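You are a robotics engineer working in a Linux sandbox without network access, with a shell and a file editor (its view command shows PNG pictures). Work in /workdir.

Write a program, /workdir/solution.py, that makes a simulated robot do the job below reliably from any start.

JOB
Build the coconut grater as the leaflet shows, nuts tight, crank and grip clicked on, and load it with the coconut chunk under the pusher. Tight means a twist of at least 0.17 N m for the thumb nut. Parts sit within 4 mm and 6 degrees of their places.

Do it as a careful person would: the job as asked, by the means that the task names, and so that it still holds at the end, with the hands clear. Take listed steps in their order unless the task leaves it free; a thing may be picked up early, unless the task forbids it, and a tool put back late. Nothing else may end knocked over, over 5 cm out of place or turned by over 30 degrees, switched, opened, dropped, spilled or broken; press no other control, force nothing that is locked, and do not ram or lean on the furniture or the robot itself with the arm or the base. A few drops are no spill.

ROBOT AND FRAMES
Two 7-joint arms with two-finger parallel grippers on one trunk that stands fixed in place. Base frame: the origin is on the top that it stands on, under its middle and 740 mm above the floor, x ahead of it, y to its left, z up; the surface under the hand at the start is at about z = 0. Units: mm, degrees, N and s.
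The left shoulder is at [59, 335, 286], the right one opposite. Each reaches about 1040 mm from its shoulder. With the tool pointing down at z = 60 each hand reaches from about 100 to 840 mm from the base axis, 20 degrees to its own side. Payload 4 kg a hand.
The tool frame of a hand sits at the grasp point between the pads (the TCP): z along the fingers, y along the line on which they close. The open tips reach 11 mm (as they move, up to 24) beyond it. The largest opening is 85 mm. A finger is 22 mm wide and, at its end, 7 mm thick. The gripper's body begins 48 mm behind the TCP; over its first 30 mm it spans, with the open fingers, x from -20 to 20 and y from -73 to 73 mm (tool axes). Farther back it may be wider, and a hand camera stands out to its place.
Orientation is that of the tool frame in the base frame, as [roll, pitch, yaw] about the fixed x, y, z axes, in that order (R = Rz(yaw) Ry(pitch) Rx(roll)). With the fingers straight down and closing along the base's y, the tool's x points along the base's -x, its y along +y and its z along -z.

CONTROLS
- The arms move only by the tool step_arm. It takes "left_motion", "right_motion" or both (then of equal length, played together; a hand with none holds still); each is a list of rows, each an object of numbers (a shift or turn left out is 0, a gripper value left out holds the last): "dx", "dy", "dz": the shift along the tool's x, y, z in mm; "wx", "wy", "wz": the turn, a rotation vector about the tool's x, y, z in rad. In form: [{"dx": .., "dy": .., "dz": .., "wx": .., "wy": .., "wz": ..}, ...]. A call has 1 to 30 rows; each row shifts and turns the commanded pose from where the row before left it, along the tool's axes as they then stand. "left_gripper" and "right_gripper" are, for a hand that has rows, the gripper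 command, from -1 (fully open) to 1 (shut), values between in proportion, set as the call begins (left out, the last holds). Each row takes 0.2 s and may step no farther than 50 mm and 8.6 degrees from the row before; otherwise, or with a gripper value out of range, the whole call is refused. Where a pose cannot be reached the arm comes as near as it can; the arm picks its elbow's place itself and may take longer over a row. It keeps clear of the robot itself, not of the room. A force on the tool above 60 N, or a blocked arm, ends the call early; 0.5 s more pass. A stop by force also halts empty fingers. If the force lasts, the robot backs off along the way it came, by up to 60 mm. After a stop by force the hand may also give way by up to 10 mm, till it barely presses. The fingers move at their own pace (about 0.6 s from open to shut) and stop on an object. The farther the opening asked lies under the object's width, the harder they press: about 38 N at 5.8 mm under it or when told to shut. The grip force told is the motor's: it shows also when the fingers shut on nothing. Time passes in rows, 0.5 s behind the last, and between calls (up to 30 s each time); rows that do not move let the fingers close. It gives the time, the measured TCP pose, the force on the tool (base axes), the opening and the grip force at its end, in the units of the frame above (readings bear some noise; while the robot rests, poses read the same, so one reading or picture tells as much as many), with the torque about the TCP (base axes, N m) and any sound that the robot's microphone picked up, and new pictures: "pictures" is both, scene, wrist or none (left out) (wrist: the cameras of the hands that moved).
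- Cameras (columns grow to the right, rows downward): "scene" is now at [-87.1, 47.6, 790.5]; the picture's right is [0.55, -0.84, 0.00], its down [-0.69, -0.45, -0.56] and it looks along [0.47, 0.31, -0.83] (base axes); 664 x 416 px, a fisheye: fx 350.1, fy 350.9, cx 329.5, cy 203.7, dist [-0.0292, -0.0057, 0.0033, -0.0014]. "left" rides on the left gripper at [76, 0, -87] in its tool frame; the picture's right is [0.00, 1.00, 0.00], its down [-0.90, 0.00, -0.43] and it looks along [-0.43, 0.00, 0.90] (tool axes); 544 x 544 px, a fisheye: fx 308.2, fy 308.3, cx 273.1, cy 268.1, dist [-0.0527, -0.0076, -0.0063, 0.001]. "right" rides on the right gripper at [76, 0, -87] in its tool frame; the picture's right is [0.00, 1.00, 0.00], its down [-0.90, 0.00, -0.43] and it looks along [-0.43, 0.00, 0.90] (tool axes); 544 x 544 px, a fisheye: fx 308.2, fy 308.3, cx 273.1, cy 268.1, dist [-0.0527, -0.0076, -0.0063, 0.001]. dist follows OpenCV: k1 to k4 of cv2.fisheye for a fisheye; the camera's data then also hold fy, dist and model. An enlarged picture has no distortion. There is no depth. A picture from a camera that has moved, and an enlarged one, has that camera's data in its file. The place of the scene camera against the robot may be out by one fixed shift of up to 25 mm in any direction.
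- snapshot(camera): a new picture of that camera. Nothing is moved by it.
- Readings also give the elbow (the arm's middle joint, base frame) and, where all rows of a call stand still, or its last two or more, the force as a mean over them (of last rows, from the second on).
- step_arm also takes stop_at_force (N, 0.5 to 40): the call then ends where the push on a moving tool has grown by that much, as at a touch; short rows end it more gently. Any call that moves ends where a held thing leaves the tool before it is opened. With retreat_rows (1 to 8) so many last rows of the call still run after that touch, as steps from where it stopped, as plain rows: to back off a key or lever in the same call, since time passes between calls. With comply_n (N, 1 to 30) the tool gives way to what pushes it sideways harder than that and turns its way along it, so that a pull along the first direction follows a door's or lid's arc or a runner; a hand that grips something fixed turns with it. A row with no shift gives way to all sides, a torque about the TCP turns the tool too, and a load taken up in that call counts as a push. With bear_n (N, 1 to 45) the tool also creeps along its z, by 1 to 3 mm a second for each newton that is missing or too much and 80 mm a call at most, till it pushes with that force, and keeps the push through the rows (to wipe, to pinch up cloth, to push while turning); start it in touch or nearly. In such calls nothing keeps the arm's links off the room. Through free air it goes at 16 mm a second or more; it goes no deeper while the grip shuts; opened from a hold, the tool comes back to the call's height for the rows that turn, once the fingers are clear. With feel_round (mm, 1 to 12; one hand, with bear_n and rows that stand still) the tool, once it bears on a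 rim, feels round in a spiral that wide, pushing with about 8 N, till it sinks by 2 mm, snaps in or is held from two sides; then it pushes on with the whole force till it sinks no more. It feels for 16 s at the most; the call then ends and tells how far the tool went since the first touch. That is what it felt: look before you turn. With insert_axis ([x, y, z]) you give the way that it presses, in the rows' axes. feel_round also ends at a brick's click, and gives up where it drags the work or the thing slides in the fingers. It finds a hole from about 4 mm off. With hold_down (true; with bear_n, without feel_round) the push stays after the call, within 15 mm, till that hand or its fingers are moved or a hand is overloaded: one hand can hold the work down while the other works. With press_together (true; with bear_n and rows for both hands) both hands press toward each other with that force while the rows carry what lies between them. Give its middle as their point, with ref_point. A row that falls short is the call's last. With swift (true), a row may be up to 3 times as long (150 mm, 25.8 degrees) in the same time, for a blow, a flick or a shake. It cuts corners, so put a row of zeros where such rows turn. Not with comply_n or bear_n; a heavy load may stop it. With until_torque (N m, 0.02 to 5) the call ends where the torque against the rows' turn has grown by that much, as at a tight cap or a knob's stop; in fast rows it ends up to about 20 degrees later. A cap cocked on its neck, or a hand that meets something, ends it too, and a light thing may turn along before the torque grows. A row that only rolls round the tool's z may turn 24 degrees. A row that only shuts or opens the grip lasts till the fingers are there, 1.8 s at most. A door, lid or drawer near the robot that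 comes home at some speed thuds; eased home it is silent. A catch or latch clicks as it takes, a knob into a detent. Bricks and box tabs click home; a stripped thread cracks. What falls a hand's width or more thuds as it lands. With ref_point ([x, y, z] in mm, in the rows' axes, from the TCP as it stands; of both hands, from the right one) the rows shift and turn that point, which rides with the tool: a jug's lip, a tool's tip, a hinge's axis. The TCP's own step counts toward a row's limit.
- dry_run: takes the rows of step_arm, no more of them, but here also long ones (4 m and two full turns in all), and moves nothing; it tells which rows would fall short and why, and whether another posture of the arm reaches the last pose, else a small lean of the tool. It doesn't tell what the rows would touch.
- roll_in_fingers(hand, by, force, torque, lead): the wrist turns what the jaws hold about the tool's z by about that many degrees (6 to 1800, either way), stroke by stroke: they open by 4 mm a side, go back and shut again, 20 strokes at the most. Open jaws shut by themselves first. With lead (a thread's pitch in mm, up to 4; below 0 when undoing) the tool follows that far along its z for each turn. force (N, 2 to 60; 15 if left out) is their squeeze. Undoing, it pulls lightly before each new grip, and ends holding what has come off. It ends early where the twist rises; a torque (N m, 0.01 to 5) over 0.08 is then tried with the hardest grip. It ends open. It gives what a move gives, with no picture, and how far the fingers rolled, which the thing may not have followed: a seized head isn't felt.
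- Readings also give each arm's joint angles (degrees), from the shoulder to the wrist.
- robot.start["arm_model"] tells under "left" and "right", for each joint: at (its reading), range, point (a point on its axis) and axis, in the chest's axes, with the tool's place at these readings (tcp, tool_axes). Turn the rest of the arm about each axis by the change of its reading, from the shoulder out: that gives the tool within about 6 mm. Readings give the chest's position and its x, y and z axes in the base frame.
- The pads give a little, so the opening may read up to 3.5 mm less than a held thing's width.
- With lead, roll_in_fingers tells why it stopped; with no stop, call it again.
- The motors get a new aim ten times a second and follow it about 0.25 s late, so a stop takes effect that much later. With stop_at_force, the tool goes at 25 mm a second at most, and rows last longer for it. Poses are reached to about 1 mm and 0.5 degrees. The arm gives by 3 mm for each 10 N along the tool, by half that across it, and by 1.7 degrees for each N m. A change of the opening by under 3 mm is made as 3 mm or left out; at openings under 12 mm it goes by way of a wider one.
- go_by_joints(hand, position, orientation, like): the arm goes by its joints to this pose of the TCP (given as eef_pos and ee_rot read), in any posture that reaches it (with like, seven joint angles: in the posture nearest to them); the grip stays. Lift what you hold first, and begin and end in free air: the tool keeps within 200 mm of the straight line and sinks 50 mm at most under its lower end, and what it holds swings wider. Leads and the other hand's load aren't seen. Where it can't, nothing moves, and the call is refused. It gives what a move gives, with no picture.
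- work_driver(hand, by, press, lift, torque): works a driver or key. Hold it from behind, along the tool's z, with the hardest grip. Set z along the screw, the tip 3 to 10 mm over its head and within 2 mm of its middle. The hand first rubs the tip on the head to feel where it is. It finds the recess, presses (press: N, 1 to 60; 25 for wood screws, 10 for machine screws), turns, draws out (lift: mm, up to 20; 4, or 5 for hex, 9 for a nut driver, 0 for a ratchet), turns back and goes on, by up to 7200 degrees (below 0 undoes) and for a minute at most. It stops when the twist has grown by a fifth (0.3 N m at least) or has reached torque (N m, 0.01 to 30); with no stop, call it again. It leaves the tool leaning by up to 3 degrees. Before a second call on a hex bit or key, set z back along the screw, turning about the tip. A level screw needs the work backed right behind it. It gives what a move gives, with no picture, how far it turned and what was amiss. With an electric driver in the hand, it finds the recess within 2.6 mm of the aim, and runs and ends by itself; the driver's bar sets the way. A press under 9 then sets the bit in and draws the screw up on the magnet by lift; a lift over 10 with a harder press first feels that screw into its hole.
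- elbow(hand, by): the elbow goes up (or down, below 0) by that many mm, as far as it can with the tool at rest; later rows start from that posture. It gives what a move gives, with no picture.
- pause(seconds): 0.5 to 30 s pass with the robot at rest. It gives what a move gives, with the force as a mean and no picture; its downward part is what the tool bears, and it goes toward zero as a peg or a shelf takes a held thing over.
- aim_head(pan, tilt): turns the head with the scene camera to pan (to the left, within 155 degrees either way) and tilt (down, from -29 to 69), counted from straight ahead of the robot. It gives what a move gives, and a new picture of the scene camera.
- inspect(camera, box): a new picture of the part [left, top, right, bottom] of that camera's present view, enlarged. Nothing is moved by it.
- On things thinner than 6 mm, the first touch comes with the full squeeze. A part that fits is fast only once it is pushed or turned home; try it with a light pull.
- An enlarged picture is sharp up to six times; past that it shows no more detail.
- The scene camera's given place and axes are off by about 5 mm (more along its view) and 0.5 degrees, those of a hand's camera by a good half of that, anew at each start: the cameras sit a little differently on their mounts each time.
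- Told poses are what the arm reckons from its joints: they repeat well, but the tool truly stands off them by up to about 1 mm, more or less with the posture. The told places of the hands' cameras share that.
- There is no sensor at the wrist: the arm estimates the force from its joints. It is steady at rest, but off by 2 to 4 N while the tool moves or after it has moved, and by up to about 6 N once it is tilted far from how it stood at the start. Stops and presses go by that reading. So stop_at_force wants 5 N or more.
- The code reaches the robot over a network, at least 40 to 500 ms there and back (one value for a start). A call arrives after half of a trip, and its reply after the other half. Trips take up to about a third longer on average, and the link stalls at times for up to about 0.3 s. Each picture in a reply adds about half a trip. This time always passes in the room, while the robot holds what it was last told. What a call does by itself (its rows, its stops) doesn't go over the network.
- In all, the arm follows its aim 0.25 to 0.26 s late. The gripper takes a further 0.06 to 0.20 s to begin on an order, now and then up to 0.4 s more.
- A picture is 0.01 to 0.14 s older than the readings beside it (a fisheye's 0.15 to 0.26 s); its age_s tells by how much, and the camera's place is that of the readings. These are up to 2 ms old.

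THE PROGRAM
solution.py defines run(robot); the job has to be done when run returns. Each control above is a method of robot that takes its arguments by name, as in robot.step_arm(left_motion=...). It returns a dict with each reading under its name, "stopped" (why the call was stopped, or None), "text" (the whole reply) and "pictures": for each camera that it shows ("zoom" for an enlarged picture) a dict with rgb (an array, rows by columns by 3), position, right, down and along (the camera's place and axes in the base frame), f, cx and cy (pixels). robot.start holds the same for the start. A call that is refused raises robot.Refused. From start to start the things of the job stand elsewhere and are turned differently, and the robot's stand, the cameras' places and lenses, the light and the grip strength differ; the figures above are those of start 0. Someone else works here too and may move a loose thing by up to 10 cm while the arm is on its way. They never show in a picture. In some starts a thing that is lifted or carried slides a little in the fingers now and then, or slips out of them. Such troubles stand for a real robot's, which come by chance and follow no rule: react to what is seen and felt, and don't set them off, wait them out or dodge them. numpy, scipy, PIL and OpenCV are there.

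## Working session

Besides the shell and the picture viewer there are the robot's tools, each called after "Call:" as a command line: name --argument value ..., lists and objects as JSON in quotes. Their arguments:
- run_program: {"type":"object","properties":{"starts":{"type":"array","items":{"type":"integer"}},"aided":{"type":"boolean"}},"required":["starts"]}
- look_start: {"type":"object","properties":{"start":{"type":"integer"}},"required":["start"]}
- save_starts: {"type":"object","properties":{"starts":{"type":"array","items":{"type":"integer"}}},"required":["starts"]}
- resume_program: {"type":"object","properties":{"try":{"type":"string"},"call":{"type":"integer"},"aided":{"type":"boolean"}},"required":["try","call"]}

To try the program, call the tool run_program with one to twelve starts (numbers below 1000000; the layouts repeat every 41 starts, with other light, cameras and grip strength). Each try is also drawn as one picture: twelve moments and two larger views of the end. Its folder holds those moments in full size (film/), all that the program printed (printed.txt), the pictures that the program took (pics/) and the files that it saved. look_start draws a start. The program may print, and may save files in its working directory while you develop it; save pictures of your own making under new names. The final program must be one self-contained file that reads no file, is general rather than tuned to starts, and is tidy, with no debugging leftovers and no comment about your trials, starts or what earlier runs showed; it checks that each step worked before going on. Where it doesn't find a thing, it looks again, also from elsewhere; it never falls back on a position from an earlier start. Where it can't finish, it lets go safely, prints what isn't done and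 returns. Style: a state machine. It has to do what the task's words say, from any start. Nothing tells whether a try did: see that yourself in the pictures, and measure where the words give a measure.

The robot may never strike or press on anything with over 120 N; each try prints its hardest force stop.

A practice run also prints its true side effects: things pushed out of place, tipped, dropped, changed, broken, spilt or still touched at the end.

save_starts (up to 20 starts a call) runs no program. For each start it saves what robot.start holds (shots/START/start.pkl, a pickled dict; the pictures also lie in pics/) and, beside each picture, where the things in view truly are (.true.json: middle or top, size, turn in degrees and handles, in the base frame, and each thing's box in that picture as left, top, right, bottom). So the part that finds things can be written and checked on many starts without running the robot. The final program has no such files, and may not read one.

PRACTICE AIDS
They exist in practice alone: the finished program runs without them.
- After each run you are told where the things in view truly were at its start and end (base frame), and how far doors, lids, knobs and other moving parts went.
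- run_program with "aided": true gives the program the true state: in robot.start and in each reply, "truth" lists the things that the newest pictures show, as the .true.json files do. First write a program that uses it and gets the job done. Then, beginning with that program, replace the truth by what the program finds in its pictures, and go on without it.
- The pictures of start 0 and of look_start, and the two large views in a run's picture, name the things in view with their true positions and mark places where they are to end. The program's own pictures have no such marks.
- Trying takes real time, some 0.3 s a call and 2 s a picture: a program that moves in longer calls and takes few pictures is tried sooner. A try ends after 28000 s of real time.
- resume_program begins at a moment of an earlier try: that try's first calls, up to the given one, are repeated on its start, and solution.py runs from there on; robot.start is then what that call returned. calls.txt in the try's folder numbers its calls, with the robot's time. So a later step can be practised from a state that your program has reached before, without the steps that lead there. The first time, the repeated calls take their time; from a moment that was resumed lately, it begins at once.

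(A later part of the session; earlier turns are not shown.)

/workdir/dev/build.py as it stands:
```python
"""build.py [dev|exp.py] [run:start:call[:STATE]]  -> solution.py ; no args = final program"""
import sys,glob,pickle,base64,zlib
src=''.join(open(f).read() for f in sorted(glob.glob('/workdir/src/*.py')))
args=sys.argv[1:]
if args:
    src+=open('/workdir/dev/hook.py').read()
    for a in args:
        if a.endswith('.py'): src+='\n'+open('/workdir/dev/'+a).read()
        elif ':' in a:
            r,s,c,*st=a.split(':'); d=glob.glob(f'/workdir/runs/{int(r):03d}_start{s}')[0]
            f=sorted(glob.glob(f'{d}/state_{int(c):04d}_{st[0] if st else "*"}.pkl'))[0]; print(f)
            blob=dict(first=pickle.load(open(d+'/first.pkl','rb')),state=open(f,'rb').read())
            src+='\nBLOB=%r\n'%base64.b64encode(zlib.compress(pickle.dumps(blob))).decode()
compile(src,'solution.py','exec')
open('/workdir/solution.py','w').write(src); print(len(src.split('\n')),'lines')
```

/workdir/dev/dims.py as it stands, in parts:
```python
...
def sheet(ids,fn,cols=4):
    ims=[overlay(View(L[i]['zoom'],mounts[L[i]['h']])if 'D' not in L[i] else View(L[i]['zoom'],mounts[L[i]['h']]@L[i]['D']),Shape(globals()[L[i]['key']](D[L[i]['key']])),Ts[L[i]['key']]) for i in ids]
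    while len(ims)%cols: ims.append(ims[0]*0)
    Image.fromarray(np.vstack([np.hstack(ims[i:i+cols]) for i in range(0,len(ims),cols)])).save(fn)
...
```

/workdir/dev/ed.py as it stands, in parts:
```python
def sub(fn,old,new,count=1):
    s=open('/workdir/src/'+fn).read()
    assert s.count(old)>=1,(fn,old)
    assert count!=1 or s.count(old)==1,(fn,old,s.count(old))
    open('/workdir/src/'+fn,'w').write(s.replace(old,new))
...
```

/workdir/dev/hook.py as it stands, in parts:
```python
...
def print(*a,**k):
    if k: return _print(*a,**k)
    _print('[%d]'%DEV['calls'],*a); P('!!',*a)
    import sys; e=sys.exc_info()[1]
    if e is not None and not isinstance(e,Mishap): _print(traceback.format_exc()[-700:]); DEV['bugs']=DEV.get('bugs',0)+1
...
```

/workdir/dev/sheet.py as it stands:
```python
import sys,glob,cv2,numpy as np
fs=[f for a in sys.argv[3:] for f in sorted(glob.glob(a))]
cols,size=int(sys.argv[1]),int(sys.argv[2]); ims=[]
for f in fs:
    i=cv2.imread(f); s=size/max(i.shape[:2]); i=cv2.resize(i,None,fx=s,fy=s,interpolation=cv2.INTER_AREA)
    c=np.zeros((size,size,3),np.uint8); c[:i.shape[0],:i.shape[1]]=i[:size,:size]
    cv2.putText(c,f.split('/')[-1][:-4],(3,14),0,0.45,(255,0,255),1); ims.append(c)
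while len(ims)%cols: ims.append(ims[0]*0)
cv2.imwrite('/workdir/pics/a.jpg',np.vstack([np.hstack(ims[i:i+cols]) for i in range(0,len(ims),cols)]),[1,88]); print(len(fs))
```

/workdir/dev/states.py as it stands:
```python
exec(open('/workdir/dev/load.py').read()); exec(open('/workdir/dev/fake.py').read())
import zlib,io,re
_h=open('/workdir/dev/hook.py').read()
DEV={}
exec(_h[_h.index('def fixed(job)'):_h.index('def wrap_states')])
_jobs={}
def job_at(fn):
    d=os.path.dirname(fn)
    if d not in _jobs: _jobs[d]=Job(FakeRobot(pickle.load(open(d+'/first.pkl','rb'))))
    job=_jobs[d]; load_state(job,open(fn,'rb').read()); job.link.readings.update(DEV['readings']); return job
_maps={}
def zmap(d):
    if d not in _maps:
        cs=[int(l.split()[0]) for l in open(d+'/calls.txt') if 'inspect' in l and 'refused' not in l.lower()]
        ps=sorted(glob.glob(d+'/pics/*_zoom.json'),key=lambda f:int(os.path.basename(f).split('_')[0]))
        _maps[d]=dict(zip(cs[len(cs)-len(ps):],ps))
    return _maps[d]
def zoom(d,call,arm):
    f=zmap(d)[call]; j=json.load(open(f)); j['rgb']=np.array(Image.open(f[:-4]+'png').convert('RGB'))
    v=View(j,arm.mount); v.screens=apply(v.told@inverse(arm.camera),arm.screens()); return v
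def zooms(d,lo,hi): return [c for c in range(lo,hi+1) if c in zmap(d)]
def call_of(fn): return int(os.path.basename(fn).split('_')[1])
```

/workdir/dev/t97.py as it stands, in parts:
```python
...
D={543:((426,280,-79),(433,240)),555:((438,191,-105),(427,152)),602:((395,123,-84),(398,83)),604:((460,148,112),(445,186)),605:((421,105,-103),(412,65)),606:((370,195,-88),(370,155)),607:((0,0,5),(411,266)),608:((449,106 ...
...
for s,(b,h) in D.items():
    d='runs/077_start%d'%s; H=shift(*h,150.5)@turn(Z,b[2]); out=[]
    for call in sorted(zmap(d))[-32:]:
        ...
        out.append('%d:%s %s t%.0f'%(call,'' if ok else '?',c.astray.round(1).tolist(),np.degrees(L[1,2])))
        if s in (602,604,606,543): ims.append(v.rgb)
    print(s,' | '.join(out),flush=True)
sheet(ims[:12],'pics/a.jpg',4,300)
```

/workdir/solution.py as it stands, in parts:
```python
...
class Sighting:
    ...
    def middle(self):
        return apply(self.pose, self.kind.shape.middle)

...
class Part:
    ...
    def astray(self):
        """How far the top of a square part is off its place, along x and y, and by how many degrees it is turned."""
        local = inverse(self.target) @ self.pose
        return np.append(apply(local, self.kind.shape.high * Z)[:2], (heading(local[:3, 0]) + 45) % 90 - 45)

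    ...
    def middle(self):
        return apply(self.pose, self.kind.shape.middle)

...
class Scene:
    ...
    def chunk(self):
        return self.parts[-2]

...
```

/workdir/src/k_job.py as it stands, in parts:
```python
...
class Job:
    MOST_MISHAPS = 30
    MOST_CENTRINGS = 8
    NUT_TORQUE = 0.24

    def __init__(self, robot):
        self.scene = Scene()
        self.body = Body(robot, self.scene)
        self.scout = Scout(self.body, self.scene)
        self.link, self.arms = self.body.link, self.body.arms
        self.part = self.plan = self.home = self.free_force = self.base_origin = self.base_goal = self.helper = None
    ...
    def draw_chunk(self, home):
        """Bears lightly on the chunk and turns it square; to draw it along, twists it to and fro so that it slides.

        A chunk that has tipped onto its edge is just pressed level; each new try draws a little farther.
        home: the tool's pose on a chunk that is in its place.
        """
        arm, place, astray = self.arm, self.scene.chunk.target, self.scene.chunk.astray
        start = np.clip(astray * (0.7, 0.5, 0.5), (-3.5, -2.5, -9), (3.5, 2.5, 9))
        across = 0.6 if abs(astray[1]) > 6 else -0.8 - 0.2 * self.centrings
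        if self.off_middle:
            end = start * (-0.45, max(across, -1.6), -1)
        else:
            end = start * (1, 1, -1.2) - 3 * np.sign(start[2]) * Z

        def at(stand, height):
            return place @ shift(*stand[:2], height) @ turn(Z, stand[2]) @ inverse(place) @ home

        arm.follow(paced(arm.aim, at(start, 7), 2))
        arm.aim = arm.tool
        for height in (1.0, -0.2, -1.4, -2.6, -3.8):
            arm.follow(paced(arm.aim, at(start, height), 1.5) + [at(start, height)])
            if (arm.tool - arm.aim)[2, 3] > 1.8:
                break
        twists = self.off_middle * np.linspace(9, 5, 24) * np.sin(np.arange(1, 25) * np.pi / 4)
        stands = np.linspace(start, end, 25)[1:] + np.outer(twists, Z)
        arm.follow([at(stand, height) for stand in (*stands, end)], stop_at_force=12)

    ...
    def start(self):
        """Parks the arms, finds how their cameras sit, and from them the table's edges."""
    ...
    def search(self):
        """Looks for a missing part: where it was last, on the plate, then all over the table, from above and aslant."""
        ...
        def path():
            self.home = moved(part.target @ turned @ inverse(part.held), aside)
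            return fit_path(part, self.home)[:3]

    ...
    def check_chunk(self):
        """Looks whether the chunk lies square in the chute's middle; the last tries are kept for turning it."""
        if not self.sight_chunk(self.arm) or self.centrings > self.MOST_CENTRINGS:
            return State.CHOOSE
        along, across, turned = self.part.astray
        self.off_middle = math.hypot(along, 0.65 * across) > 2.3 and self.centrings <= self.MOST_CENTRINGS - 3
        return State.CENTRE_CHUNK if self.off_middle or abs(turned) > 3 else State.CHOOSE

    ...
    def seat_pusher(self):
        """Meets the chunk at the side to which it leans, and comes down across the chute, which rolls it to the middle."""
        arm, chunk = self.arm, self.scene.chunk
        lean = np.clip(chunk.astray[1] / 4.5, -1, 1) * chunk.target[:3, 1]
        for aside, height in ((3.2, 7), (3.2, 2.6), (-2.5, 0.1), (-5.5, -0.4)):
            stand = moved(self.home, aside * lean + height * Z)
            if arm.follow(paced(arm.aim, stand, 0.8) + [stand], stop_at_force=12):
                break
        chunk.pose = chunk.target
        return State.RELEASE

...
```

View /workdir/runs/084_start614/film.png

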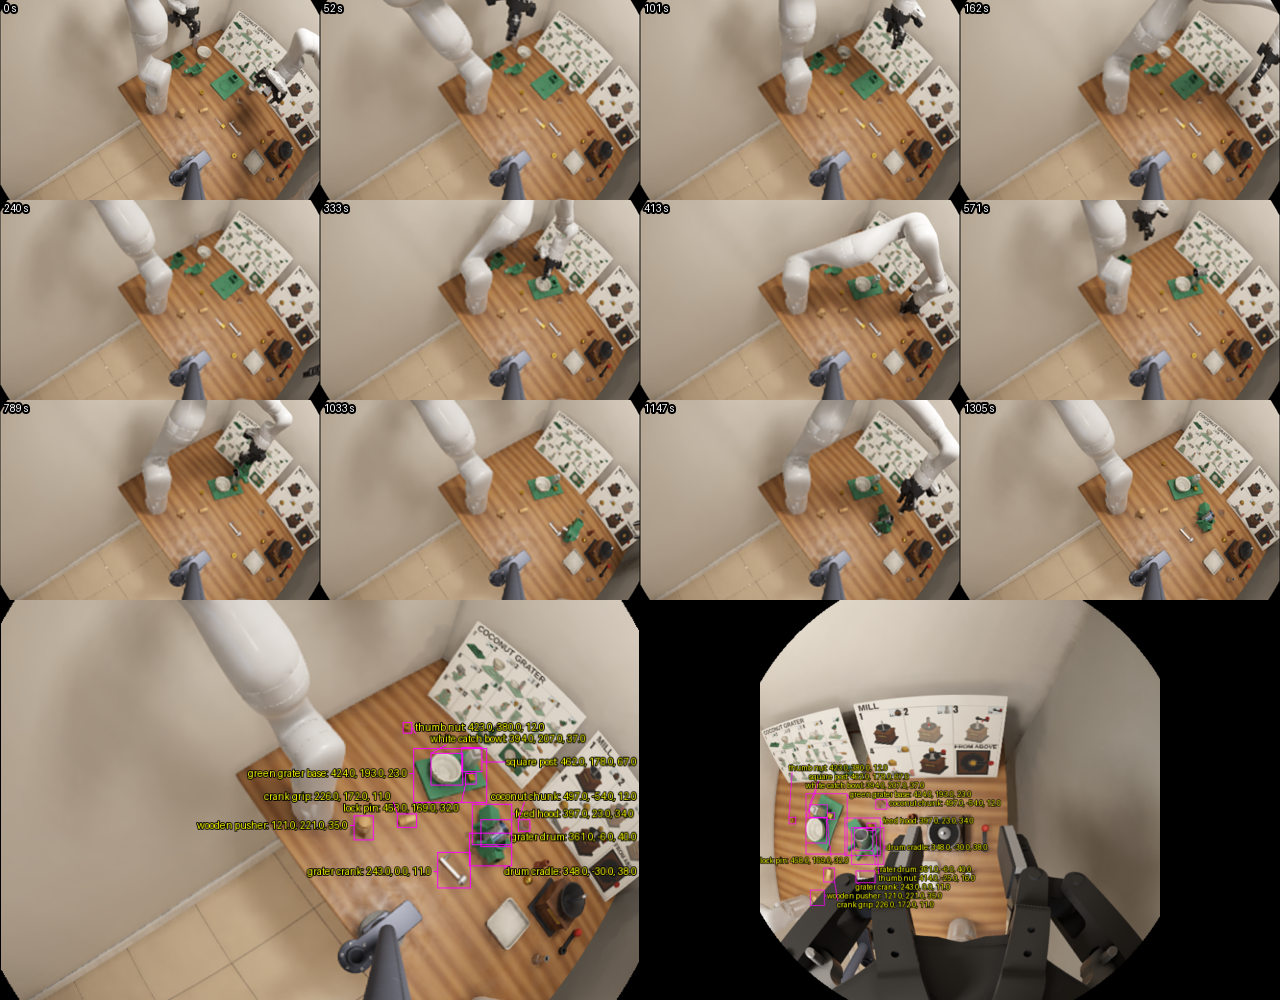

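```bash
cd /workdir; python3 - <<'EOF'
s=open('dev/t97.py').read().split('\n')
s[1]="import sys; D={612:((382,160,-2),(423,157)),613:((353,148,-88),(355,107)),615:((435,200,-91),(434,159)),616:((414,63,-166),(374,53)),617:((335,115,-92),(334,76)),618:((420,145,-89),(420,104)),619:((380,103,-99),(374,64)),620:((420,195,-89),(419,155)),621:((482,176,-87),(484,135)),622:((424,296,-92),(422,256)),623:((420,145,-91),(420,105))}; D={int(k):D[int(k)] for k in sys.argv[1:]}"
s='\n'.join(s).replace('077_start','084_start').replace('[-32:]','[-44:]').replace("sheet(ims[:12],'pics/a.jpg',4,300)","").replace("if s in (602,604,606,543): ims.append(v.rgb)","")
open('dev/t98.py','w').write(s)
EOF
nproc; for s in 619 622 623 617 612 621 613 615 616 618 620; do OMP_NUM_THREADS=1 OPENBLAS_NUM_THREADS=1 timeout 100 python3 dev/t98.py $s & done; wait
```

```text
2
612 621: [0.1, 2.4, 0.7] t5
613 819: [1.0, 2.0, 2.5] t5
616 585: [0.3, 0.8, -0.9] t0
617 645: [-1.9, 2.2, 0.9] t5
620 638: [-0.6, -3.0, -11.6] t-5 | 649: [-0.1, -5.0, 1.6] t-10 | 660: [0.2, 2.0, -0.8] t5
621 673: [-1.2, 3.9, -1.0] t5 | 684: [-1.2, 3.0, -1.6] t5
618 742: [-2.3, -1.2, 2.5] t-1 | 754: [-0.6, 1.1, -6.2] t1 | 766: [-1.0, 1.2, -0.9] t1
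615 628: [-2.1, 2.0, -0.6] t4 | 639: [-0.8, 2.2, -6.0] t5 | 650: [-0.8, 2.1, -3.3] t5 | 661: [-1.2, 2.9, 3.0] t5
622 628: [3.3, 5.5, 0.0] t10 | 638: [0.8, 5.7, 0.8] t10 | 649: [0.7, 5.6, -1.5] t10 | 660: [0.4, -3.6, -0.4] t-6 | 671: [0.8, -6.2, -0.8] t-10 | 682: [0.3, -5.3, 0.0] t-10
623 654: [-2.9, -6.2, 0.8] t-10 | 665: [-0.3, -3.0, 0.4] t-5 | 676: [-0.0, 1.3, 4.2] t1 | 687: [0.9, 3.2, -1.6] t5 | 697: [0.8, -4.9, -3.9] t-10 | 707: [0.9, 2.2, 0.3] t4
619 633: [1.5, 3.6, 0.8] t6 | 644: [-1.5, 1.1, 5.4] t1 | 655: [-2.0, 2.5, 2.1] t5 | 666: [-0.7, 2.0, 4.1] t4 | 677: [-1.4, 2.4, 3.6] t5 | 688: [-2.2, 3.0, 3.0] t5 | 699: [-2.9, 3.5, 3.0] t5 | 710: [-3.1, 3.8, 3.0] t6 | 721: [-3.6, 4.3, 2.4] t6
```

```bash
cd /workdir; cat > /tmp/edit.py <<'EOF'
exec(open('/workdir/dev/ed.py').read())
sub('k_job.py',"end = start * (1, 1, -1.2) - 3 * np.sign(start[2]) * Z","end = start * (-0.45, -1, -1.2) - 3 * np.sign(start[2]) * Z")
sub('k_job.py','''        along, across, turned = self.part.astray
''','''        along, across, turned = self.part.astray / (1 + min(self.centrings - 1, 3) * np.array([0.05, 0.05, 0.17]))
''')
sub('k_job.py','''"""Looks whether the chunk lies square in the chute's middle; the last tries are kept for turning it."""''','''"""Looks whether the chunk lies square in the chute's middle.

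        Any touch may shift it again, so less is asked after each try; the last tries are kept for turning it.
        """''')
sub('k_job.py',"np.clip(chunk.astray[1] / 4.5, -1, 1)","np.clip(chunk.astray[1] / 3.3, -1, 1)")
EOF
python3 /tmp/edit.py; python3 dev/build.py dev e36.py && timeout 100 python3 dev/smoke.py 2>&1 | tail -3; python3 dev/build.py; cp solution.py dev/solution_v23.py; diff dev/solution_v22.py solution.py
for d in runs/084_* runs/07[3-7]_*; do echo $d $(find $d -type f -printf '%TH:%TM\n' | sort | sed -n '1p;$p' | tr '\n' ' '); done
```

```text
3468 lines
[675] Not done: pusher
[649] The grater is built and loaded.
3255 lines
2744c2744
<             end = start * (1, 1, -1.2) - 3 * np.sign(start[2]) * Z
---
>             end = start * (-0.45, -1, -1.2) - 3 * np.sign(start[2]) * Z
3182c3182,3185
<         """Looks whether the chunk lies square in the chute's middle; the last tries are kept for turning it."""
---
>         """Looks whether the chunk lies square in the chute's middle.
> 
>         Any touch may shift it again, so less is asked after each try; the last tries are kept for turning it.
>         """
3185c3188
<         along, across, turned = self.part.astray
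---
>         along, across, turned = self.part.astray / (1 + min(self.centrings - 1, 3) * np.array([0.05, 0.05, 0.17]))
3208c3211
<         lean = np.clip(chunk.astray[1] / 4.5, -1, 1) * chunk.target[:3, 1]
---
>         lean = np.clip(chunk.astray[1] / 3.3, -1, 1) * chunk.target[:3, 1]
runs/084_start612 00:00 23:49
runs/084_start613 00:00 23:52
runs/084_start614 00:00 23:42
runs/084_start615 00:00 23:50
runs/084_start616 00:00 23:44
runs/084_start617 00:00 23:50
runs/084_start618 00:00 23:50
runs/084_start619 00:00 23:52
runs/084_start620 00:00 23:49
runs/084_start621 00:00 23:50
runs/084_start622 00:00 23:50
runs/084_start623 00:00 23:53
runs/073_start312 00:00 11:44
runs/074_start312 00:00 11:46
runs/075_start492 00:00 12:41
runs/075_start493 00:00 12:35
runs/075_start495 00:00 12:35
runs/075_start498 00:00 12:39
runs/075_start500 00:00 12:42
runs/075_start504 00:00 12:41
runs/075_start505 00:00 12:39
runs/075_start510 00:00 12:43
runs/075_start513 00:00 12:39
runs/075_start515 00:00 12:43
runs/075_start525 00:00 12:35
runs/075_start528 00:00 12:46
runs/076_start537 00:00 20:41
runs/076_start540 00:00 20:42
runs/076_start543 00:00 20:32
runs/076_start544 00:00 20:39
runs/076_start547 00:00 20:45
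runs/076_start548 00:00 20:43
runs/076_start550 00:00 20:39
runs/076_start553 00:00 20:40
runs/076_start555 00:00 20:35
runs/076_start557 00:00 20:43
runs/076_start558 00:00 20:43
runs/076_start560 00:00 20:50
runs/077_start543 00:00 21:59
runs/077_start555 00:00 22:07
runs/077_start602 00:00 22:07
runs/077_start603 00:00 21:49
runs/077_start604 00:00 22:05
runs/077_start605 00:00 22:03
runs/077_start606 00:00 22:03
runs/077_start607 00:00 22:01
runs/077_start608 00:00 22:05
runs/077_start609 00:00 22:04
runs/077_start610 00:00 22:05
runs/077_start611 00:00 22:02
```

```bash
cd /workdir; python3 - <<'EOF'
import glob,os,collections,time
R=collections.defaultdict(list)
for d in glob.glob('runs/*_start*'): R[d[5:8]].append(d)
prev=None
for k in sorted(R):
    end=max(os.path.getmtime(d+'/calls.txt') for d in R[k] if os.path.exists(d+'/calls.txt')) if any(os.path.exists(d+'/calls.txt') for d in R[k]) else None
    if end is None: continue
    n=max(len(open(d+'/calls.txt').readlines()) for d in R[k] if os.path.exists(d+'/calls.txt'))
    npic=max(len(glob.glob(d+'/pics/*.png')) for d in R[k])
    if prev and n>450 and len(R[k])<12: print(k,len(R[k]),n,npic,'%.0f min since previous run ended'%((end-prev)/60))
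    prev=end
EOF
```

```text
(no output)
```

```bash
cd /workdir; python3 - <<'EOF'
import glob,os,collections,time
R=collections.defaultdict(list)
for d in glob.glob('runs/*_start*'): R[d[5:8]].append(d)
prev=None
for k in sorted(R):
    end=max(os.path.getmtime(f) for d in R[k] for f in glob.glob(d+'/film.png')+glob.glob(d+'/printed.txt')+[d][:0]) if any(glob.glob(d+'/film.png') for d in R[k]) else None
    if end is None: continue
    n=max([len(open(d+'/calls.txt').readlines()) for d in R[k] if os.path.exists(d+'/calls.txt')]+[0])
    if prev and n>300 and len(R[k])<12: print(k,len(R[k]),n,'%.0f min'%((end-prev)/60),end='; ')
    prev=end
EOF
ls -l --time-style=full-iso runs/084_start612 | head
```

```text
005 1 338 16 min; 027 1 342 7 min; 028 1 363 9 min; 029 1 382 12 min; 030 1 391 4 min; 031 1 402 2 min; 032 1 406 3 min; 033 1 435 3 min; 035 1 441 9 min; 036 1 441 4 min; 039 6 633 133 min; 040 8 891 81 min; 042 1 645 12 min; 043 1 733 56 min; 044 1 656 20 min; 051 3 458 50 min; 057 1 866 93 min; 059 1 790 100 min; 061 1 672 49 min; 062 1 816 11 min; 063 1 722 7 min; 064 1 682 40 min; 065 1 683 3 min; 066 1 842 11 min; 069 1 702 38 min; 070 1 716 2 min; 071 1 728 3 min; 073 1 720 4 min; 074 1 720 2 min; 079 1 777 4 min; 080 1 761 37 min; 081 1 722 1 min; 082 1 764 3 min; 083 1 776 5 min; total 1668
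-rw-r--r-- 1 agent agent   14022 1970-01-01 00:00:00.000000000 +0000 calls.txt
drwxr-xr-x 2 agent agent    4096 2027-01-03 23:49:32.607902588 +0000 film
-rw-r--r-- 1 agent agent 1501432 1970-01-01 00:00:00.000000000 +0000 film.png
drwxr-xr-x 2 agent agent   12288 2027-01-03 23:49:01.105463181 +0000 pics
-rw-r--r-- 1 agent agent      32 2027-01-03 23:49:03.462906200 +0000 printed.txt
-rw-r--r-- 1 agent agent  164729 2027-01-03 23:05:05.907437273 +0000 solution.py
```

```bash
cd /workdir; awk '$2>780 && $2<1040' runs/084_start614/calls.txt | awk '{printf "%s:%s:%s ",$1,int($2),substr($4,1,4)}'; echo; ls runs/084_start614/pics/*.png | sed 's/.*\///' | tr '\n' ' ' | cut -c1200-3200; sed -n '/^    def insert/,/^    def release/p' src/k_job.py
```

```text
358:781:step 359:785:step 360:786:step 361:787:step 362:788:step 363:790:step 364:792:step 365:792:insp 366:796:go_b 367:800:go_b 368:801:step 369:801:insp 370:803:step 371:804:insp 372:806:step 373:808:step 374:810:step 375:812:step 376:812:insp 377:815:go_b 378:818:go_b 379:818:insp 380:818:insp 381:820:step 382:820:insp 383:820:insp 384:822:step 385:824:step 386:827:step 387:828:step 388:832:step 389:832:insp 390:834:go_b 391:834:insp 392:835:insp 393:836:step 394:836:insp 395:837:insp 396:839:step 397:841:step 398:844:step 399:845:step 400:848:step 401:849:insp 402:855:go_b 403:858:go_b 404:859:insp 405:859:insp 406:863:go_b 407:863:insp 408:865:step 409:867:step 410:868:step 411:870:step 412:871:step 413:873:step 414:873:insp 415:878:go_b 416:882:go_b 417:882:snap 418:883:insp 419:884:insp 420:886:insp 421:887:insp 422:891:go_b 423:894:go_b 424:894:insp 425:899:go_b 426:902:go_b 427:902:insp 428:910:go_b 429:914:go_b 430:919:go_b 431:919:snap 432:922:go_b 433:922:snap 434:924:go_b 435:925:snap 436:927:go_b 437:928:go_b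 438:930:go_b 439:932:go_b 440:932:snap 441:936:go_b 442:940:go_b 443:940:snap 444:942:go_b 445:944:go_b 446:944:snap 447:948:go_b 448:952:go_b 449:956:go_b 450:956:snap 451:958:go_b 452:960:go_b 453:960:snap 454:979:go_b 455:981:go_b 456:983:go_b 457:986:go_b 458:987:step 459:987:insp 460:989:step 461:990:insp 462:992:step 463:994:step 464:995:step 465:997:step 466:1002:step 467:1004:go_b 468:1004:snap 469:1005:insp 470:1007:insp 471:1009:insp 472:1011:insp 473:1012:insp 474:1013:insp 475:1016:go_b 476:1017:insp 477:1020:go_b 478:1024:go_b 479:1024:insp 480:1030:go_b 481:1030:snap 482:1033:go_b 483:1033:snap 484:1036:go_b 485:1036:snap 486:1038:go_b 487:1039:go_b 
g 236_zoom.png 238_zoom.png 239_zoom.png 249_zoom.png 255_zoom.png 257_zoom.png 262_zoom.png 265_zoom.png 266_zoom.png 267_zoom.png 275_zoom.png 281_zoom.png 283_zoom.png 289_left.png 290_zoom.png 293_zoom.png 301_zoom.png 303_zoom.png 308_zoom.png 311_zoom.png 319_zoom.png 325_zoom.png 327_zoom.png 332_zoom.png 334_zoom.png 335_zoom.png 336_zoom.png 342_zoom.png 344_zoom.png 345_zoom.png 346_zoom.png 351_zoom.png 353_zoom.png 354_zoom.png 355_zoom.png 360_zoom.png 365_zoom.png 372_zoom.png 377_zoom.png 379_zoom.png 385_zoom.png 389_zoom.png 390_zoom.png 391_zoom.png 396_zoom.png 398_zoom.png 399_zoom.png 400_zoom.png 409_zoom.png 413_zoom.png 415_zoom.png 420_zoom.png 423_zoom.png 424_zoom.png 426_zoom.png 427_zoom.png 434_zoom.png 436_zoom.png 437_zoom.png 439_zoom.png 440_zoom.png 446_zoom.png 449_zoom.png 450_zoom.png 452_zoom.png 459_zoom.png 463_left.png 464_zoom.png 465_zoom.png 466_zoom.png 467_zoom.png 470_zoom.png 473_zoom.png 477_right.png 479_right.png 482_right.png 487_left.png 490_left.png 493_left.png 497_left.png 500_left.png 507_zoom.png 509_zoom.png 516_right.png 517_zoom.png 518_zoom.png 519_zoom.png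 520_zoom.png 521_zoom.png 522_zoom.png 524_zoom.png 527_zoom.png 529_right.png 532_right.png 534_right.png 539_left.png 542_left.png 545_left.png 549_left.png 551_left.png 555_zoom.png 562_zoom.png 568_zoom.png 574_zoom.png 580_left.png 581_zoom.png 582_zoom.png 584_zoom.png 586_zoom.png 589_zoom.png 594_left.png 595_zoom.png 596_zoom.png 597_zoom.png 600_zoom.png 602_zoom.png 606_zoom.png 608_zoom.png 613_zoom.png 615_zoom.png 622_zoom.png 626_zoom.png 628_zoom.png 634_zoom.png 636_zoom.png 643_zoom.png 
    def insert(self):
        """Feels the part into its seat; after two misses it aims a little aside, first along the line of sight."""
        part, arm, way, base = self.part, self.arm, self.part.inward, self.scene.base
        across = unit(np.cross(way, part.target[:3, 3] - (arm.tool @ arm.camera)[:3, 3]))
        along = np.cross(across, way)
        aside = 1.4 * np.array([0 * way, 0 * way, along, -along, across, -across])[part.tries % 6]
        turned = self.plan.turned @ turn(Z, STROKE if part.fastening == 'screws' else 0)

        def path():
            self.home = moved(part.target @ turned @ inverse(part.held), aside)
            return fit_path(part, self.home)[:3]

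        hover, before, end = path()
        arm.way_out = [hover]
        arm.glide(before)
        arm.way_out = [before, hover]
        if part.host is base:
            stood, part.pose = base.pose, arm.tool @ part.held
            if self.sight_base(arm) < 0.45 or gap(stood, base.pose)[0] > 8:
                raise Mishap('the base has moved')
            _, before, end = path()
        self.link.heard, self.free_force = '', arm.force
        near, beyond = moved(end, -3 * way), moved(end, (0 if part.fastening == 'drops' else 4) * way)
        rows = paced(arm.aim, before, 3) + paced(before, near, 2.5 if part.fastening == 'screws' else 3.5) + paced(near, beyond, 1.2)
        arm.follow(rows, stop_at_force=8)
        short = (end - arm.tool)[:3, 3] @ way
        if not self.holding() or short > {'screws': 8, 'clicks': 6}.get(part.fastening, 5):
            part.misses, part.tries = part.misses + 1, part.tries + 1
            self.fail(f'stopped {short:.0f} mm short of its seat')
        if part.fastening == 'rests' and short > 0:
            arm.follow(paced(arm.aim, moved(arm.aim, (short + 0.5) * way), 1.5))
        if part is self.scene.pusher:
            return State.SEAT_PUSHER
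        return {'screws': State.SCREW, 'clicks': State.CLICK}.get(part.fastening, State.RELEASE)

    def screw(self):
        """Runs the nut down in light strokes that slip when it is snug, then tightens it to a measured twist."""
        part, arm, opening = self.part, self.arm, self.plan.grasp.width + 8
        height = (self.home - arm.tool)[:3, 3] @ part.inward
        square = moved(part.target @ self.plan.turned @ self.plan.grasp.tool, -part.inward * (height - 1.5))

        def at(*shares):
            return [square @ turn(Z, STROKE * share) for share in shares]

        arm.follow(paced(arm.aim, *at(-1), 2) + at(-1, -2 / 3, -1 / 3, 0, 1 / 3, 2 / 3, 1))
        for strokes in (43, 8, 8, 16):
            for _ in range(strokes):
                arm.follow(between(arm.aim, *at(-1), (0, 1 / 3, 2 / 3, 1)), opening)
                arm.follow(at(-1, -1 / 3, 1 / 3, 1), self.plan.grasp.width - 2.5)
            arm.follow(at(1, 1 / 3, -1 / 3, -1, -1), opening)
            reply = self.link.call('roll_in_fingers', hand=arm.side, by=1.7 * STROKE, torque=self.NUT_TORQUE, lead=1)
            arm.aim = arm.tool
            tight = 'rose to the torque' in reply['text']
            if tight:
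                break
        arm.glide(*at(0))
        if not tight:
            self.let_go()
            part.pose = moved(part.target, -part.inward * height)
            self.fail('does not get tight')
        return State.RELEASE

    def click(self):
        """Pushes harder step by step until the part snaps on; the grip then leads the crank to where it hangs."""
        part, arm = self.part, self.arm
        for _ in range(22):
            if 'snap' in self.link.heard or not self.push_on(46):
                break
        arm.follow(paced(arm.aim, self.home, 4) + [self.home] * 2)
        if 'snap' not in self.link.heard and not arm.feel(moved(self.home, -9 * part.inward), 8, 2):
            part.misses += 2
            self.fail('does not click on')
        if part.host.swings and 1.5 < abs(part.host.swung) < 15:
            self.lead_round()
        return State.RELEASE

    def release(self):
```

```bash
cd /workdir/runs/084_start614/pics; python3 /workdir/dev/sheet.py 5 250 $(for n in 409 413 415 436 439 446 449 452 459 464 465 466 467 470 473; do echo $PWD/${n}_zoom.png; done) >/dev/null 2>&1; ls -l /workdir/pics/a.jpg pics/a.jpg 2>/dev/null; cd /workdir; python3 dev/sheet.py 5 250 $(for n in 409 413 415 436 439 446 449 452 459 464 465 466 467 470 473; do echo runs/084_start614/pics/${n}_zoom.png; done)
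```

```text
-rw-r--r-- 1 agent agent 162152 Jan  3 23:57 /workdir/pics/a.jpg
15
```

View /workdir/pics/a.jpg

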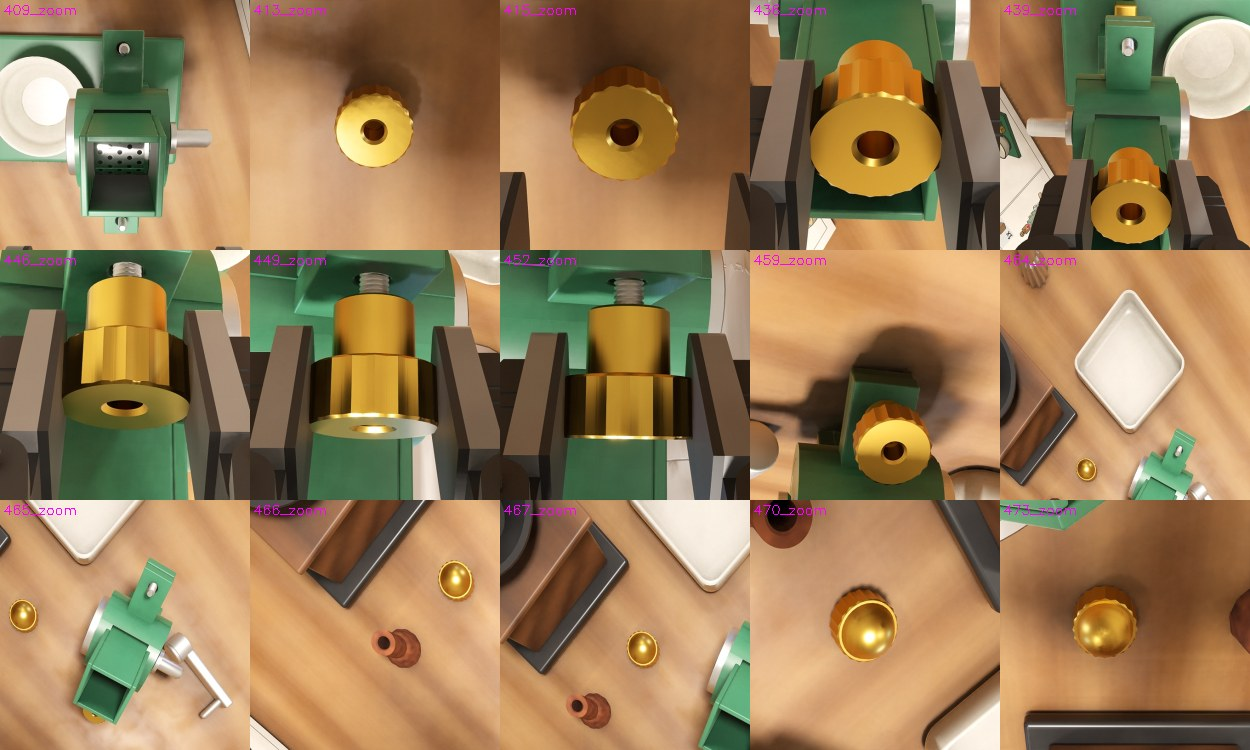

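```bash
cd /workdir; grep -H "thumb nut stopped" runs/*/printed.txt | sed 's/runs\///;s/\/printed.txt.*stopped//;s/short.*//' | uniq -c | tr '\n' ';' | tr -s ' '; echo; grep -h -i "short" runs/075_start505/log.txt | head -8 | cut -c1-200; grep -n -B7 "SCREW" runs/075_start505/log.txt | head -20 | cut -c1-220; grep -n "'nut'" src/h_scene.py; sed -n '/^def fit_path/,/^$/p' src/*.py; grep -n "'cradle': Kind" -A8 src/c_parts.py | cut -c1-170
```

```text
 1 040_start12 12 mm ; 2 040_start12 11 mm ; 1 040_start4 8 mm ; 1 048_start19 8 mm ; 1 052_start56 10 mm ; 1 052_start56 9 mm ; 1 053_start39 9 mm ; 1 053_start40 8 mm ; 1 056_start89 9 mm ; 1 056_start94 8 mm ; 1 058_start109 8 mm ; 1 058_start109 9 mm ; 2 060_start210 9 mm ; 1 060_start228 9 mm ; 1 067_start300 9 mm ; 1 067_start302 8 mm ; 1 068_start294 8 mm ; 1 072_start426 8 mm ; 1 072_start444 9 mm ; 1 075_start492 8 mm ; 1 075_start492 9 mm ; 1 076_start550 9 mm ; 1 076_start560 8 mm ; 1 077_start602 9 mm ; 1 077_start609 9 mm ; 2 084_start614 8 mm ;
260-[290 629s]   locate group 0.71 d[0.5 0.2 0.1] r[ 0.  -0.4  0.1]  #120
261-[290 629s]   locate cradle 0.91 d[-0.5  0.6  0. ] r[-0.1 -0.1  0.1] err[ 0.3 -0.8  0.1] y-91.0 t0 #121
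262-[291 629s]   locate cradlePEG 0.98 d[-0.4  0.1  0.1] r[0. 0. 0.] err[-0.2 -0.7  0.1] y-91.0 t0 #122
263-[292 631s] INSERT thumb nut 
264-[293 634s]   lag [ 0.4  0.  -0. ] -0.2 0.1 deg
265-[294 637s]   lag [-0.9 -0.5  0. ] -9.6 0.1 deg
266-[294 637s]   step left 15 {'t_force': 8} [391.9, 293.2, 199.1] F [-1.4, -0.7, 0.1] w 23.5 29.7 ['stopped in row 11 (left hand): the force on the tool changed by as much as was asked; the ']
267:[294 637s] SCREW thumb nut 
--
288-[407 865s]   locate group 0.71 d[-0.1 -0.   0.1] r[-0.7 -0.7 -0.6]  #132
289-[407 865s]   locate cradle 0.76 d[ 0.3  0.1 -0. ] r[-0.   0.1  0.1] err[-0.4 -1.5 -0.5] y-93.0 t0 #133
290-[408 865s]   locate cradlePEG 0.90 d[ 0.9 -0.1  0. ] r[0. 0. 0.] err[ 0.5 -1.7 -0.5] y-93.0 t0 #134
291-[409 867s] INSERT thumb nut 
292-[410 870s]   lag [0.2 0.1 0. ] 1.0 0.1 deg
293-[411 873s]   lag [ 1.3 -0.3  0. ] -8.8 0.1 deg
294-[411 873s]   step left 15 {'t_force': 8} [503.6, 288.3, 198.0] F [-1.5, 0.0, 1.5] w 24.4 30.5 ['stopped in row 12 (left hand): the force on the tool changed by as much as was asked; the ']
295:[411 873s] SCREW thumb nut 
123:    nuts = [Part(kinds['nut'], cradle, shift(0, y, 57.5), 12.5, fastening='screws', turns=about_z(2), peg=10)
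def fit_path(part, home):
    """The tool's poses for a fitting: hovering, about to enter, letting go, drawn back."""
    before = moved(home, -part.inward * (part.travel + LEAD_IN))
    if part.fastening == 'drops':
        mouth = apply(part.host.pose, part.host.kind.shape.high * Z)[2]
        home = moved(home, max(mouth + 3 - apply(home, PAD_CORNERS)[:, 2].min(), part.halt) * Z)
    hover = before @ HOVER
    return moved(hover, -part.inward * max((hover - before)[:3, 3] @ part.inward, 0)), before, home, home @ LOOK

226:        'cradle': Kind(
227-            'drum cradle', [('green', 0)], 0.75,
228-            Shape([housing(49.5, -1), block((-16.6, -16.6, 0), (16.6, 16.6, 21)),
229-                   *(block((-12.1, min(29 * s, 66.1 * s), 42.3), (12.1, max(29 * s, 66.1 * s), 49.3), 0.8) for s in both),
230-                   *(lathe([(0, 49.3), (3, 49.3), (3, 68.8), (2, 69.8), (0, 69.8)], 16).placed(shift(0, s * 56)) for s in both)]),
231-            [box((-28, -32, 18), (28, 32, 49.5)), box((-17, -17, 0), (17, 17, 18)), box((-12, -66, 42), (12, 66, 49.5)),
232-             *(rod(3, 49, 70, 0, s * 56) for s in both)], about_z(1),
233-            grasps((0, 0, 49.5), -Z, X, 56, 34.5, spare=16) + grasps((0, 0, 49.5), -Z, X, 56, 36, (15, -15, 28, -28), spare=16)
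234-            + all_round((0, 0, 26), X, 56, 9, 45) + all_round((0, 0, 9), Y, 33, 6, 45)
```

```bash
cd /workdir; grep -n "^LEAD_IN" src/*.py; python3 - <<'EOF'
import glob,re
ok=[];bad=[]
for f in sorted(glob.glob('runs/0[5-7]*/log.txt')):
    L=open(f,errors='ignore').read().split('\n')
    for i,l in enumerate(L):
        if 'INSERT thumb nut' in l:
            for j in range(i+1,min(i+12,len(L)-2)):
                m=re.search(r"'t_force': 8\} \[[-\d.]+, [-\d.]+, ([\d.]+)\] F (\[.*?\])",L[j])
                if m:
                    rest=' '.join(L[j+1:j+4]); s=re.search(r'stopped (\d+) mm',rest)
                    if 'SCREW' in rest: ok.append(float(m[1]))
                    else: bad.append((f[5:17],float(m[1]),s and s[1],m[2]))
                    break
import numpy as np
print(len(ok),np.unique(np.round(np.array(ok)*2)/2,return_counts=True)); print(bad)
EOF
```

```text
src/i_choice.py:7:LEAD_IN = 9.0
140 (array([196.5, 197. , 197.5, 198. , 198.5, 199. , 199.5, 200. , 200.5,
       201. ]), array([ 2,  3, 15, 33, 44, 31,  5,  5,  1,  1]))
[('052_start56/', 202.8, '10', '[-0.2, -0.1, 0.5]'), ('052_start56/', 201.9, '9', '[-1.1, 1.7, -0.2]'), ('056_start89/', 201.8, '9', '[1.3, -0.7, 0.8]'), ('056_start94/', 200.5, '8', '[-0.5, -1.0, -3.4]'), ('058_start109', 201.3, '8', '[-0.5, -1.1, 1.0]'), ('058_start109', 201.8, '9', '[-1.5, -3.6, -0.7]'), ('067_start300', 201.7, '9', '[-1.6, 0.3, -3.2]'), ('067_start302', 201.9, '8', '[0.7, -1.4, 1.0]'), ('068_start294', 201.6, '8', '[-0.6, 0.2, -0.5]'), ('075_start492', 201.5, '8', '[0.0, -0.1, -1.2]'), ('075_start492', 202.2, '9', '[0.0, -0.4, 0.2]')]
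```

```bash
cd /workdir; sed -i 's/    MOST_CENTRINGS = 8/    MOST_CENTRINGS = 11/' src/k_job.py; python3 dev/build.py; cp solution.py dev/solution_v23.py; python3 dev/build.py dev e36.py e37a.py e37.py
```

```text
3255 lines
3496 lines
```

Call:
resume_program --try "077_start602" --call 677 --aided true

```text
start 602: the program ran to its end; ended at 1752 s after 88 calls; force stops 0; side effects: none; picture: runs/085_start602/film.png
truly, at the start (base frame, mm): green grater base middle [395.0, 123.0, 23.0], turned -84.0 degrees; white catch bowl middle [406.0, 416.0, 21.0], turned 68.0 degrees; square post middle [503.0, 11.0, 51.0], turned -68.0 degrees; lock pin middle [312.0, -53.0, 9.0], turned 161.0 degrees; drum cradle middle [453.0, 293.0, 35.0], turned -87.0 degrees; grater drum middle [231.0, 53.0, 46.0], turned 160.0 degrees; feed hood middle [188.0, 403.0, 39.0], turned 96.0 degrees; coconut chunk middle [542.0, 154.0, 12.0], turned 98.0 degrees; wooden pusher middle [249.0, -15.0, 35.0], turned -97.0 degrees; thumb nut middle [358.0, -150.0, 12.0], turned -145.0 degrees; thumb nut middle [298.0, -125.0, 12.0], turned 45.0 degrees; grater crank middle [199.0, -120.0, 11.0], turned -172.0 degrees; crank grip middle [457.0, -68.0, 11.0], turned 53.0 degrees; brass top nut middle [380.0, -220.0, 11.0], turned -90.0 degrees; rusty cone middle [450.0, -220.0, 26.0], turned -90.0 degrees; pimento mill middle [400.0, -330.0, 81.0], turned -90.0 degrees
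truly, at the end (base frame, mm): green grater base middle [395.0, 123.0, 23.0], turned -84.0 degrees; white catch bowl middle [392.0, 156.0, 37.0], turned 103.0 degrees; square post middle [399.0, 83.0, 67.0], turned -83.0 degrees; lock pin middle [390.0, 83.0, 32.0], turned -84.0 degrees; drum cradle middle [398.0, 84.0, 136.0], turned -83.0 degrees; grater drum middle [400.0, 69.0, 150.0], turned -172.0 degrees; feed hood middle [398.0, 83.0, 190.0], turned -82.0 degrees; coconut chunk middle [398.0, 83.0, 187.0], turned 100.0 degrees; wooden pusher middle [249.0, -15.0, 35.0], turned -97.0 degrees; thumb nut middle [343.0, 76.0, 171.0], turned 178.0 degrees; thumb nut middle [454.0, 91.0, 171.0], turned -9.0 degrees; grater crank middle [407.0, 22.0, 117.0], turned 26.0 degrees; crank grip middle [409.0, 6.0, 82.0], turned 7.0 degrees; brass top nut middle [381.0, -229.0, 11.0], turned -93.0 degrees; rusty cone middle [450.0, -220.0, 26.0], turned -90.0 degrees; coconut grater leaflet middle [684.0, 180.0, 133.0], turned -90.0 degrees
```

```bash
cd /workdir; cp dev/solution_v23.py solution.py; grep "CK " runs/085_start602/log.txt | cut -c1-170
```

```text
[4 1570s] CK cal True left
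[6 1574s] CK see True 0.90 0.85 [-3.8 -7.  -1.4] tilt 11 toolx [-1. -0.] |  hood [ 0.1 -1.2] y-0 chunk [-5.   0.5] y1 t39 grip 2.6
[7 1574s] CK see True 0.90 0.86 [-3.7 -6.9 -1.9] tilt 10 toolx [-1. -0.] |  hood [ 0.1 -1.2] y-0 chunk [-5.   0.5] y1 t39 grip 2.6
[7 1574s] CK round 1 True
[18 1599s] CK see True 0.89 0.97 [-3.5  4.7 -1.7] tilt 6 toolx [-1. -0.] |  hood [ 0.1 -1.2] y-0 chunk [-3.5  5.4] y-1 t0 grip 1.5
[18 1599s] CK round 2 True
[29 1622s] CK see True 0.92 1.00 [-1.5  0.8  5.3] tilt 0 toolx [-1.  0.] |  hood [ 0.1 -1.2] y-0 chunk [-1.8  2.2] y6 t2 grip 1.5
[29 1622s] CK round 3 False
[40 1646s] CK see True 0.90 1.00 [-1.5  0.9  4.4] tilt 0 toolx [-1. -0.] |  hood [ 0.2 -0.2] y-0 chunk [-1.9  1.2] y4 t2 grip 0.5
[43 1656s] CK disturb [ 30.  11. -16. 101.   3.  68. -51.]
[54 1679s] CK see True 0.91 0.99 [-1.3 -4.1 -8.6] tilt 5 toolx [0. 1.] |  hood [ 0.1 -1.2] y1 chunk [-1.3 -2.9] y-9 t2 grip 1.5
[54 1679s] CK round 1 True
[65 1702s] CK see True 0.89 0.99 [ -1.2  -0.8 -13. ] tilt 0 toolx [-0.  1.] |  hood [ 0.1 -1.2] y1 chunk [-1.   0.1] y-14 t2 grip 0.5
[65 1702s] CK round 2 False
[76 1726s] CK see True 0.90 0.97 [-1.2 -1.2 -8.4] tilt 1 toolx [0. 1.] |  hood [ 0.1 -1.2] y1 chunk [-1.1 -0.9] y-8 t1 grip 1.5
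[76 1726s] CK round 3 False
[88 1751s] CK see True 0.88 0.99 [ 0.1 -1.   1.6] tilt 0 toolx [0. 1.] |  hood [ 0.1 -1.2] y3 chunk [0. 0.] y2 t1 grip 2.5
```

```bash
cd /workdir; python3 dev/build.py dev e36.py && timeout 100 python3 dev/smoke.py 2>&1 | tail -1; python3 dev/build.py; cmp solution.py dev/solution_v23.py && echo same; diff dev/solution_v22.py solution.py | grep -c '^>'; grep -n -i -E "truth|pickle|open\(|DEV\b|debug" solution.py | head; (cd /tmp && python3 -c "import runpy; print(runpy.run_path('/workdir/solution.py')['run'])")
```

```text
3468 lines
[649] The grater is built and loaded.
3255 lines
same
8
<function run at 0x7f4ef1dd3060>
```

View /workdir/runs/084_start621/film.png

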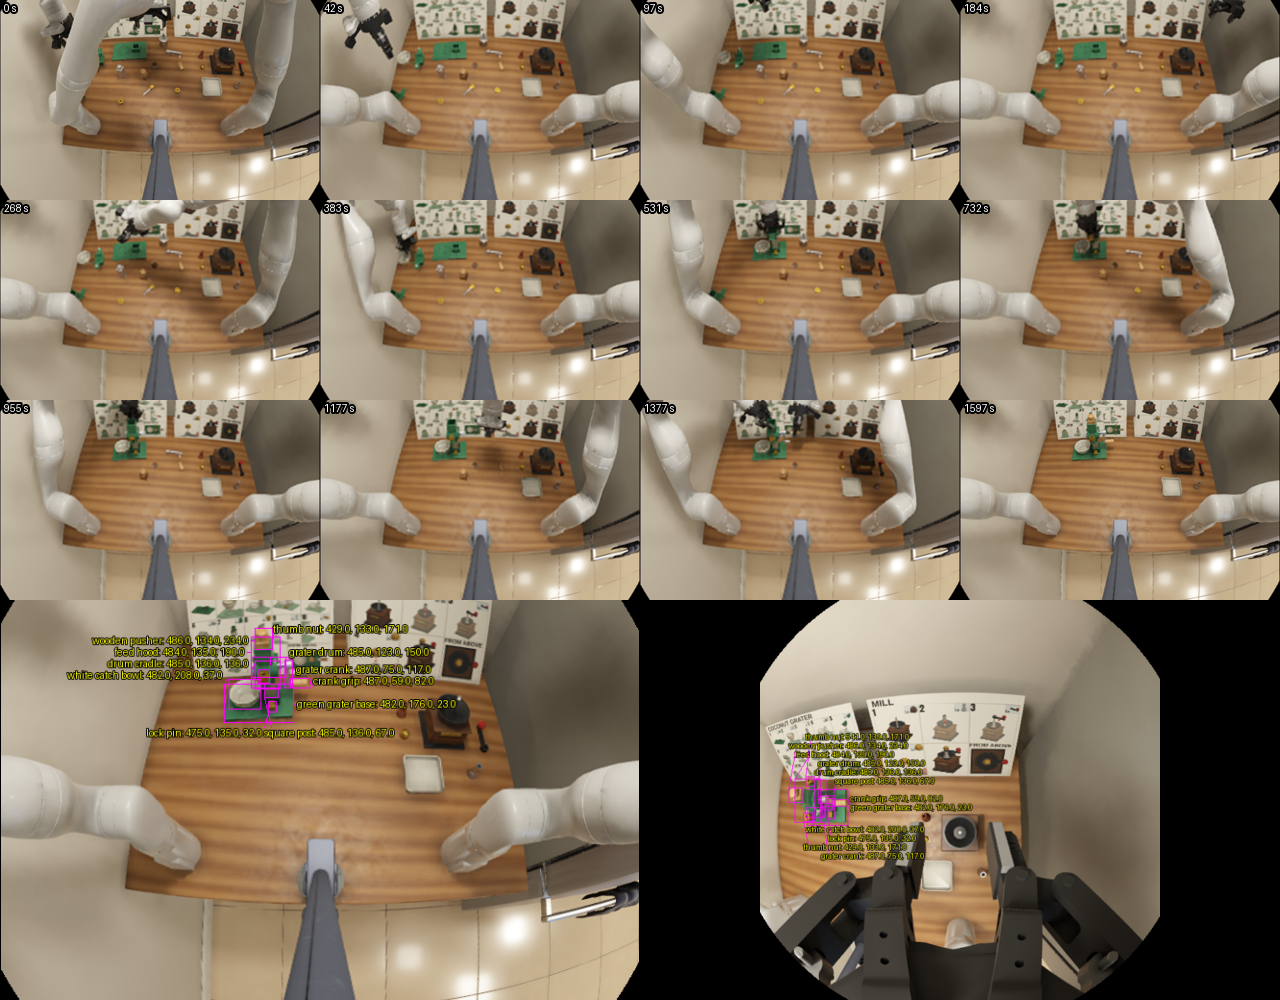

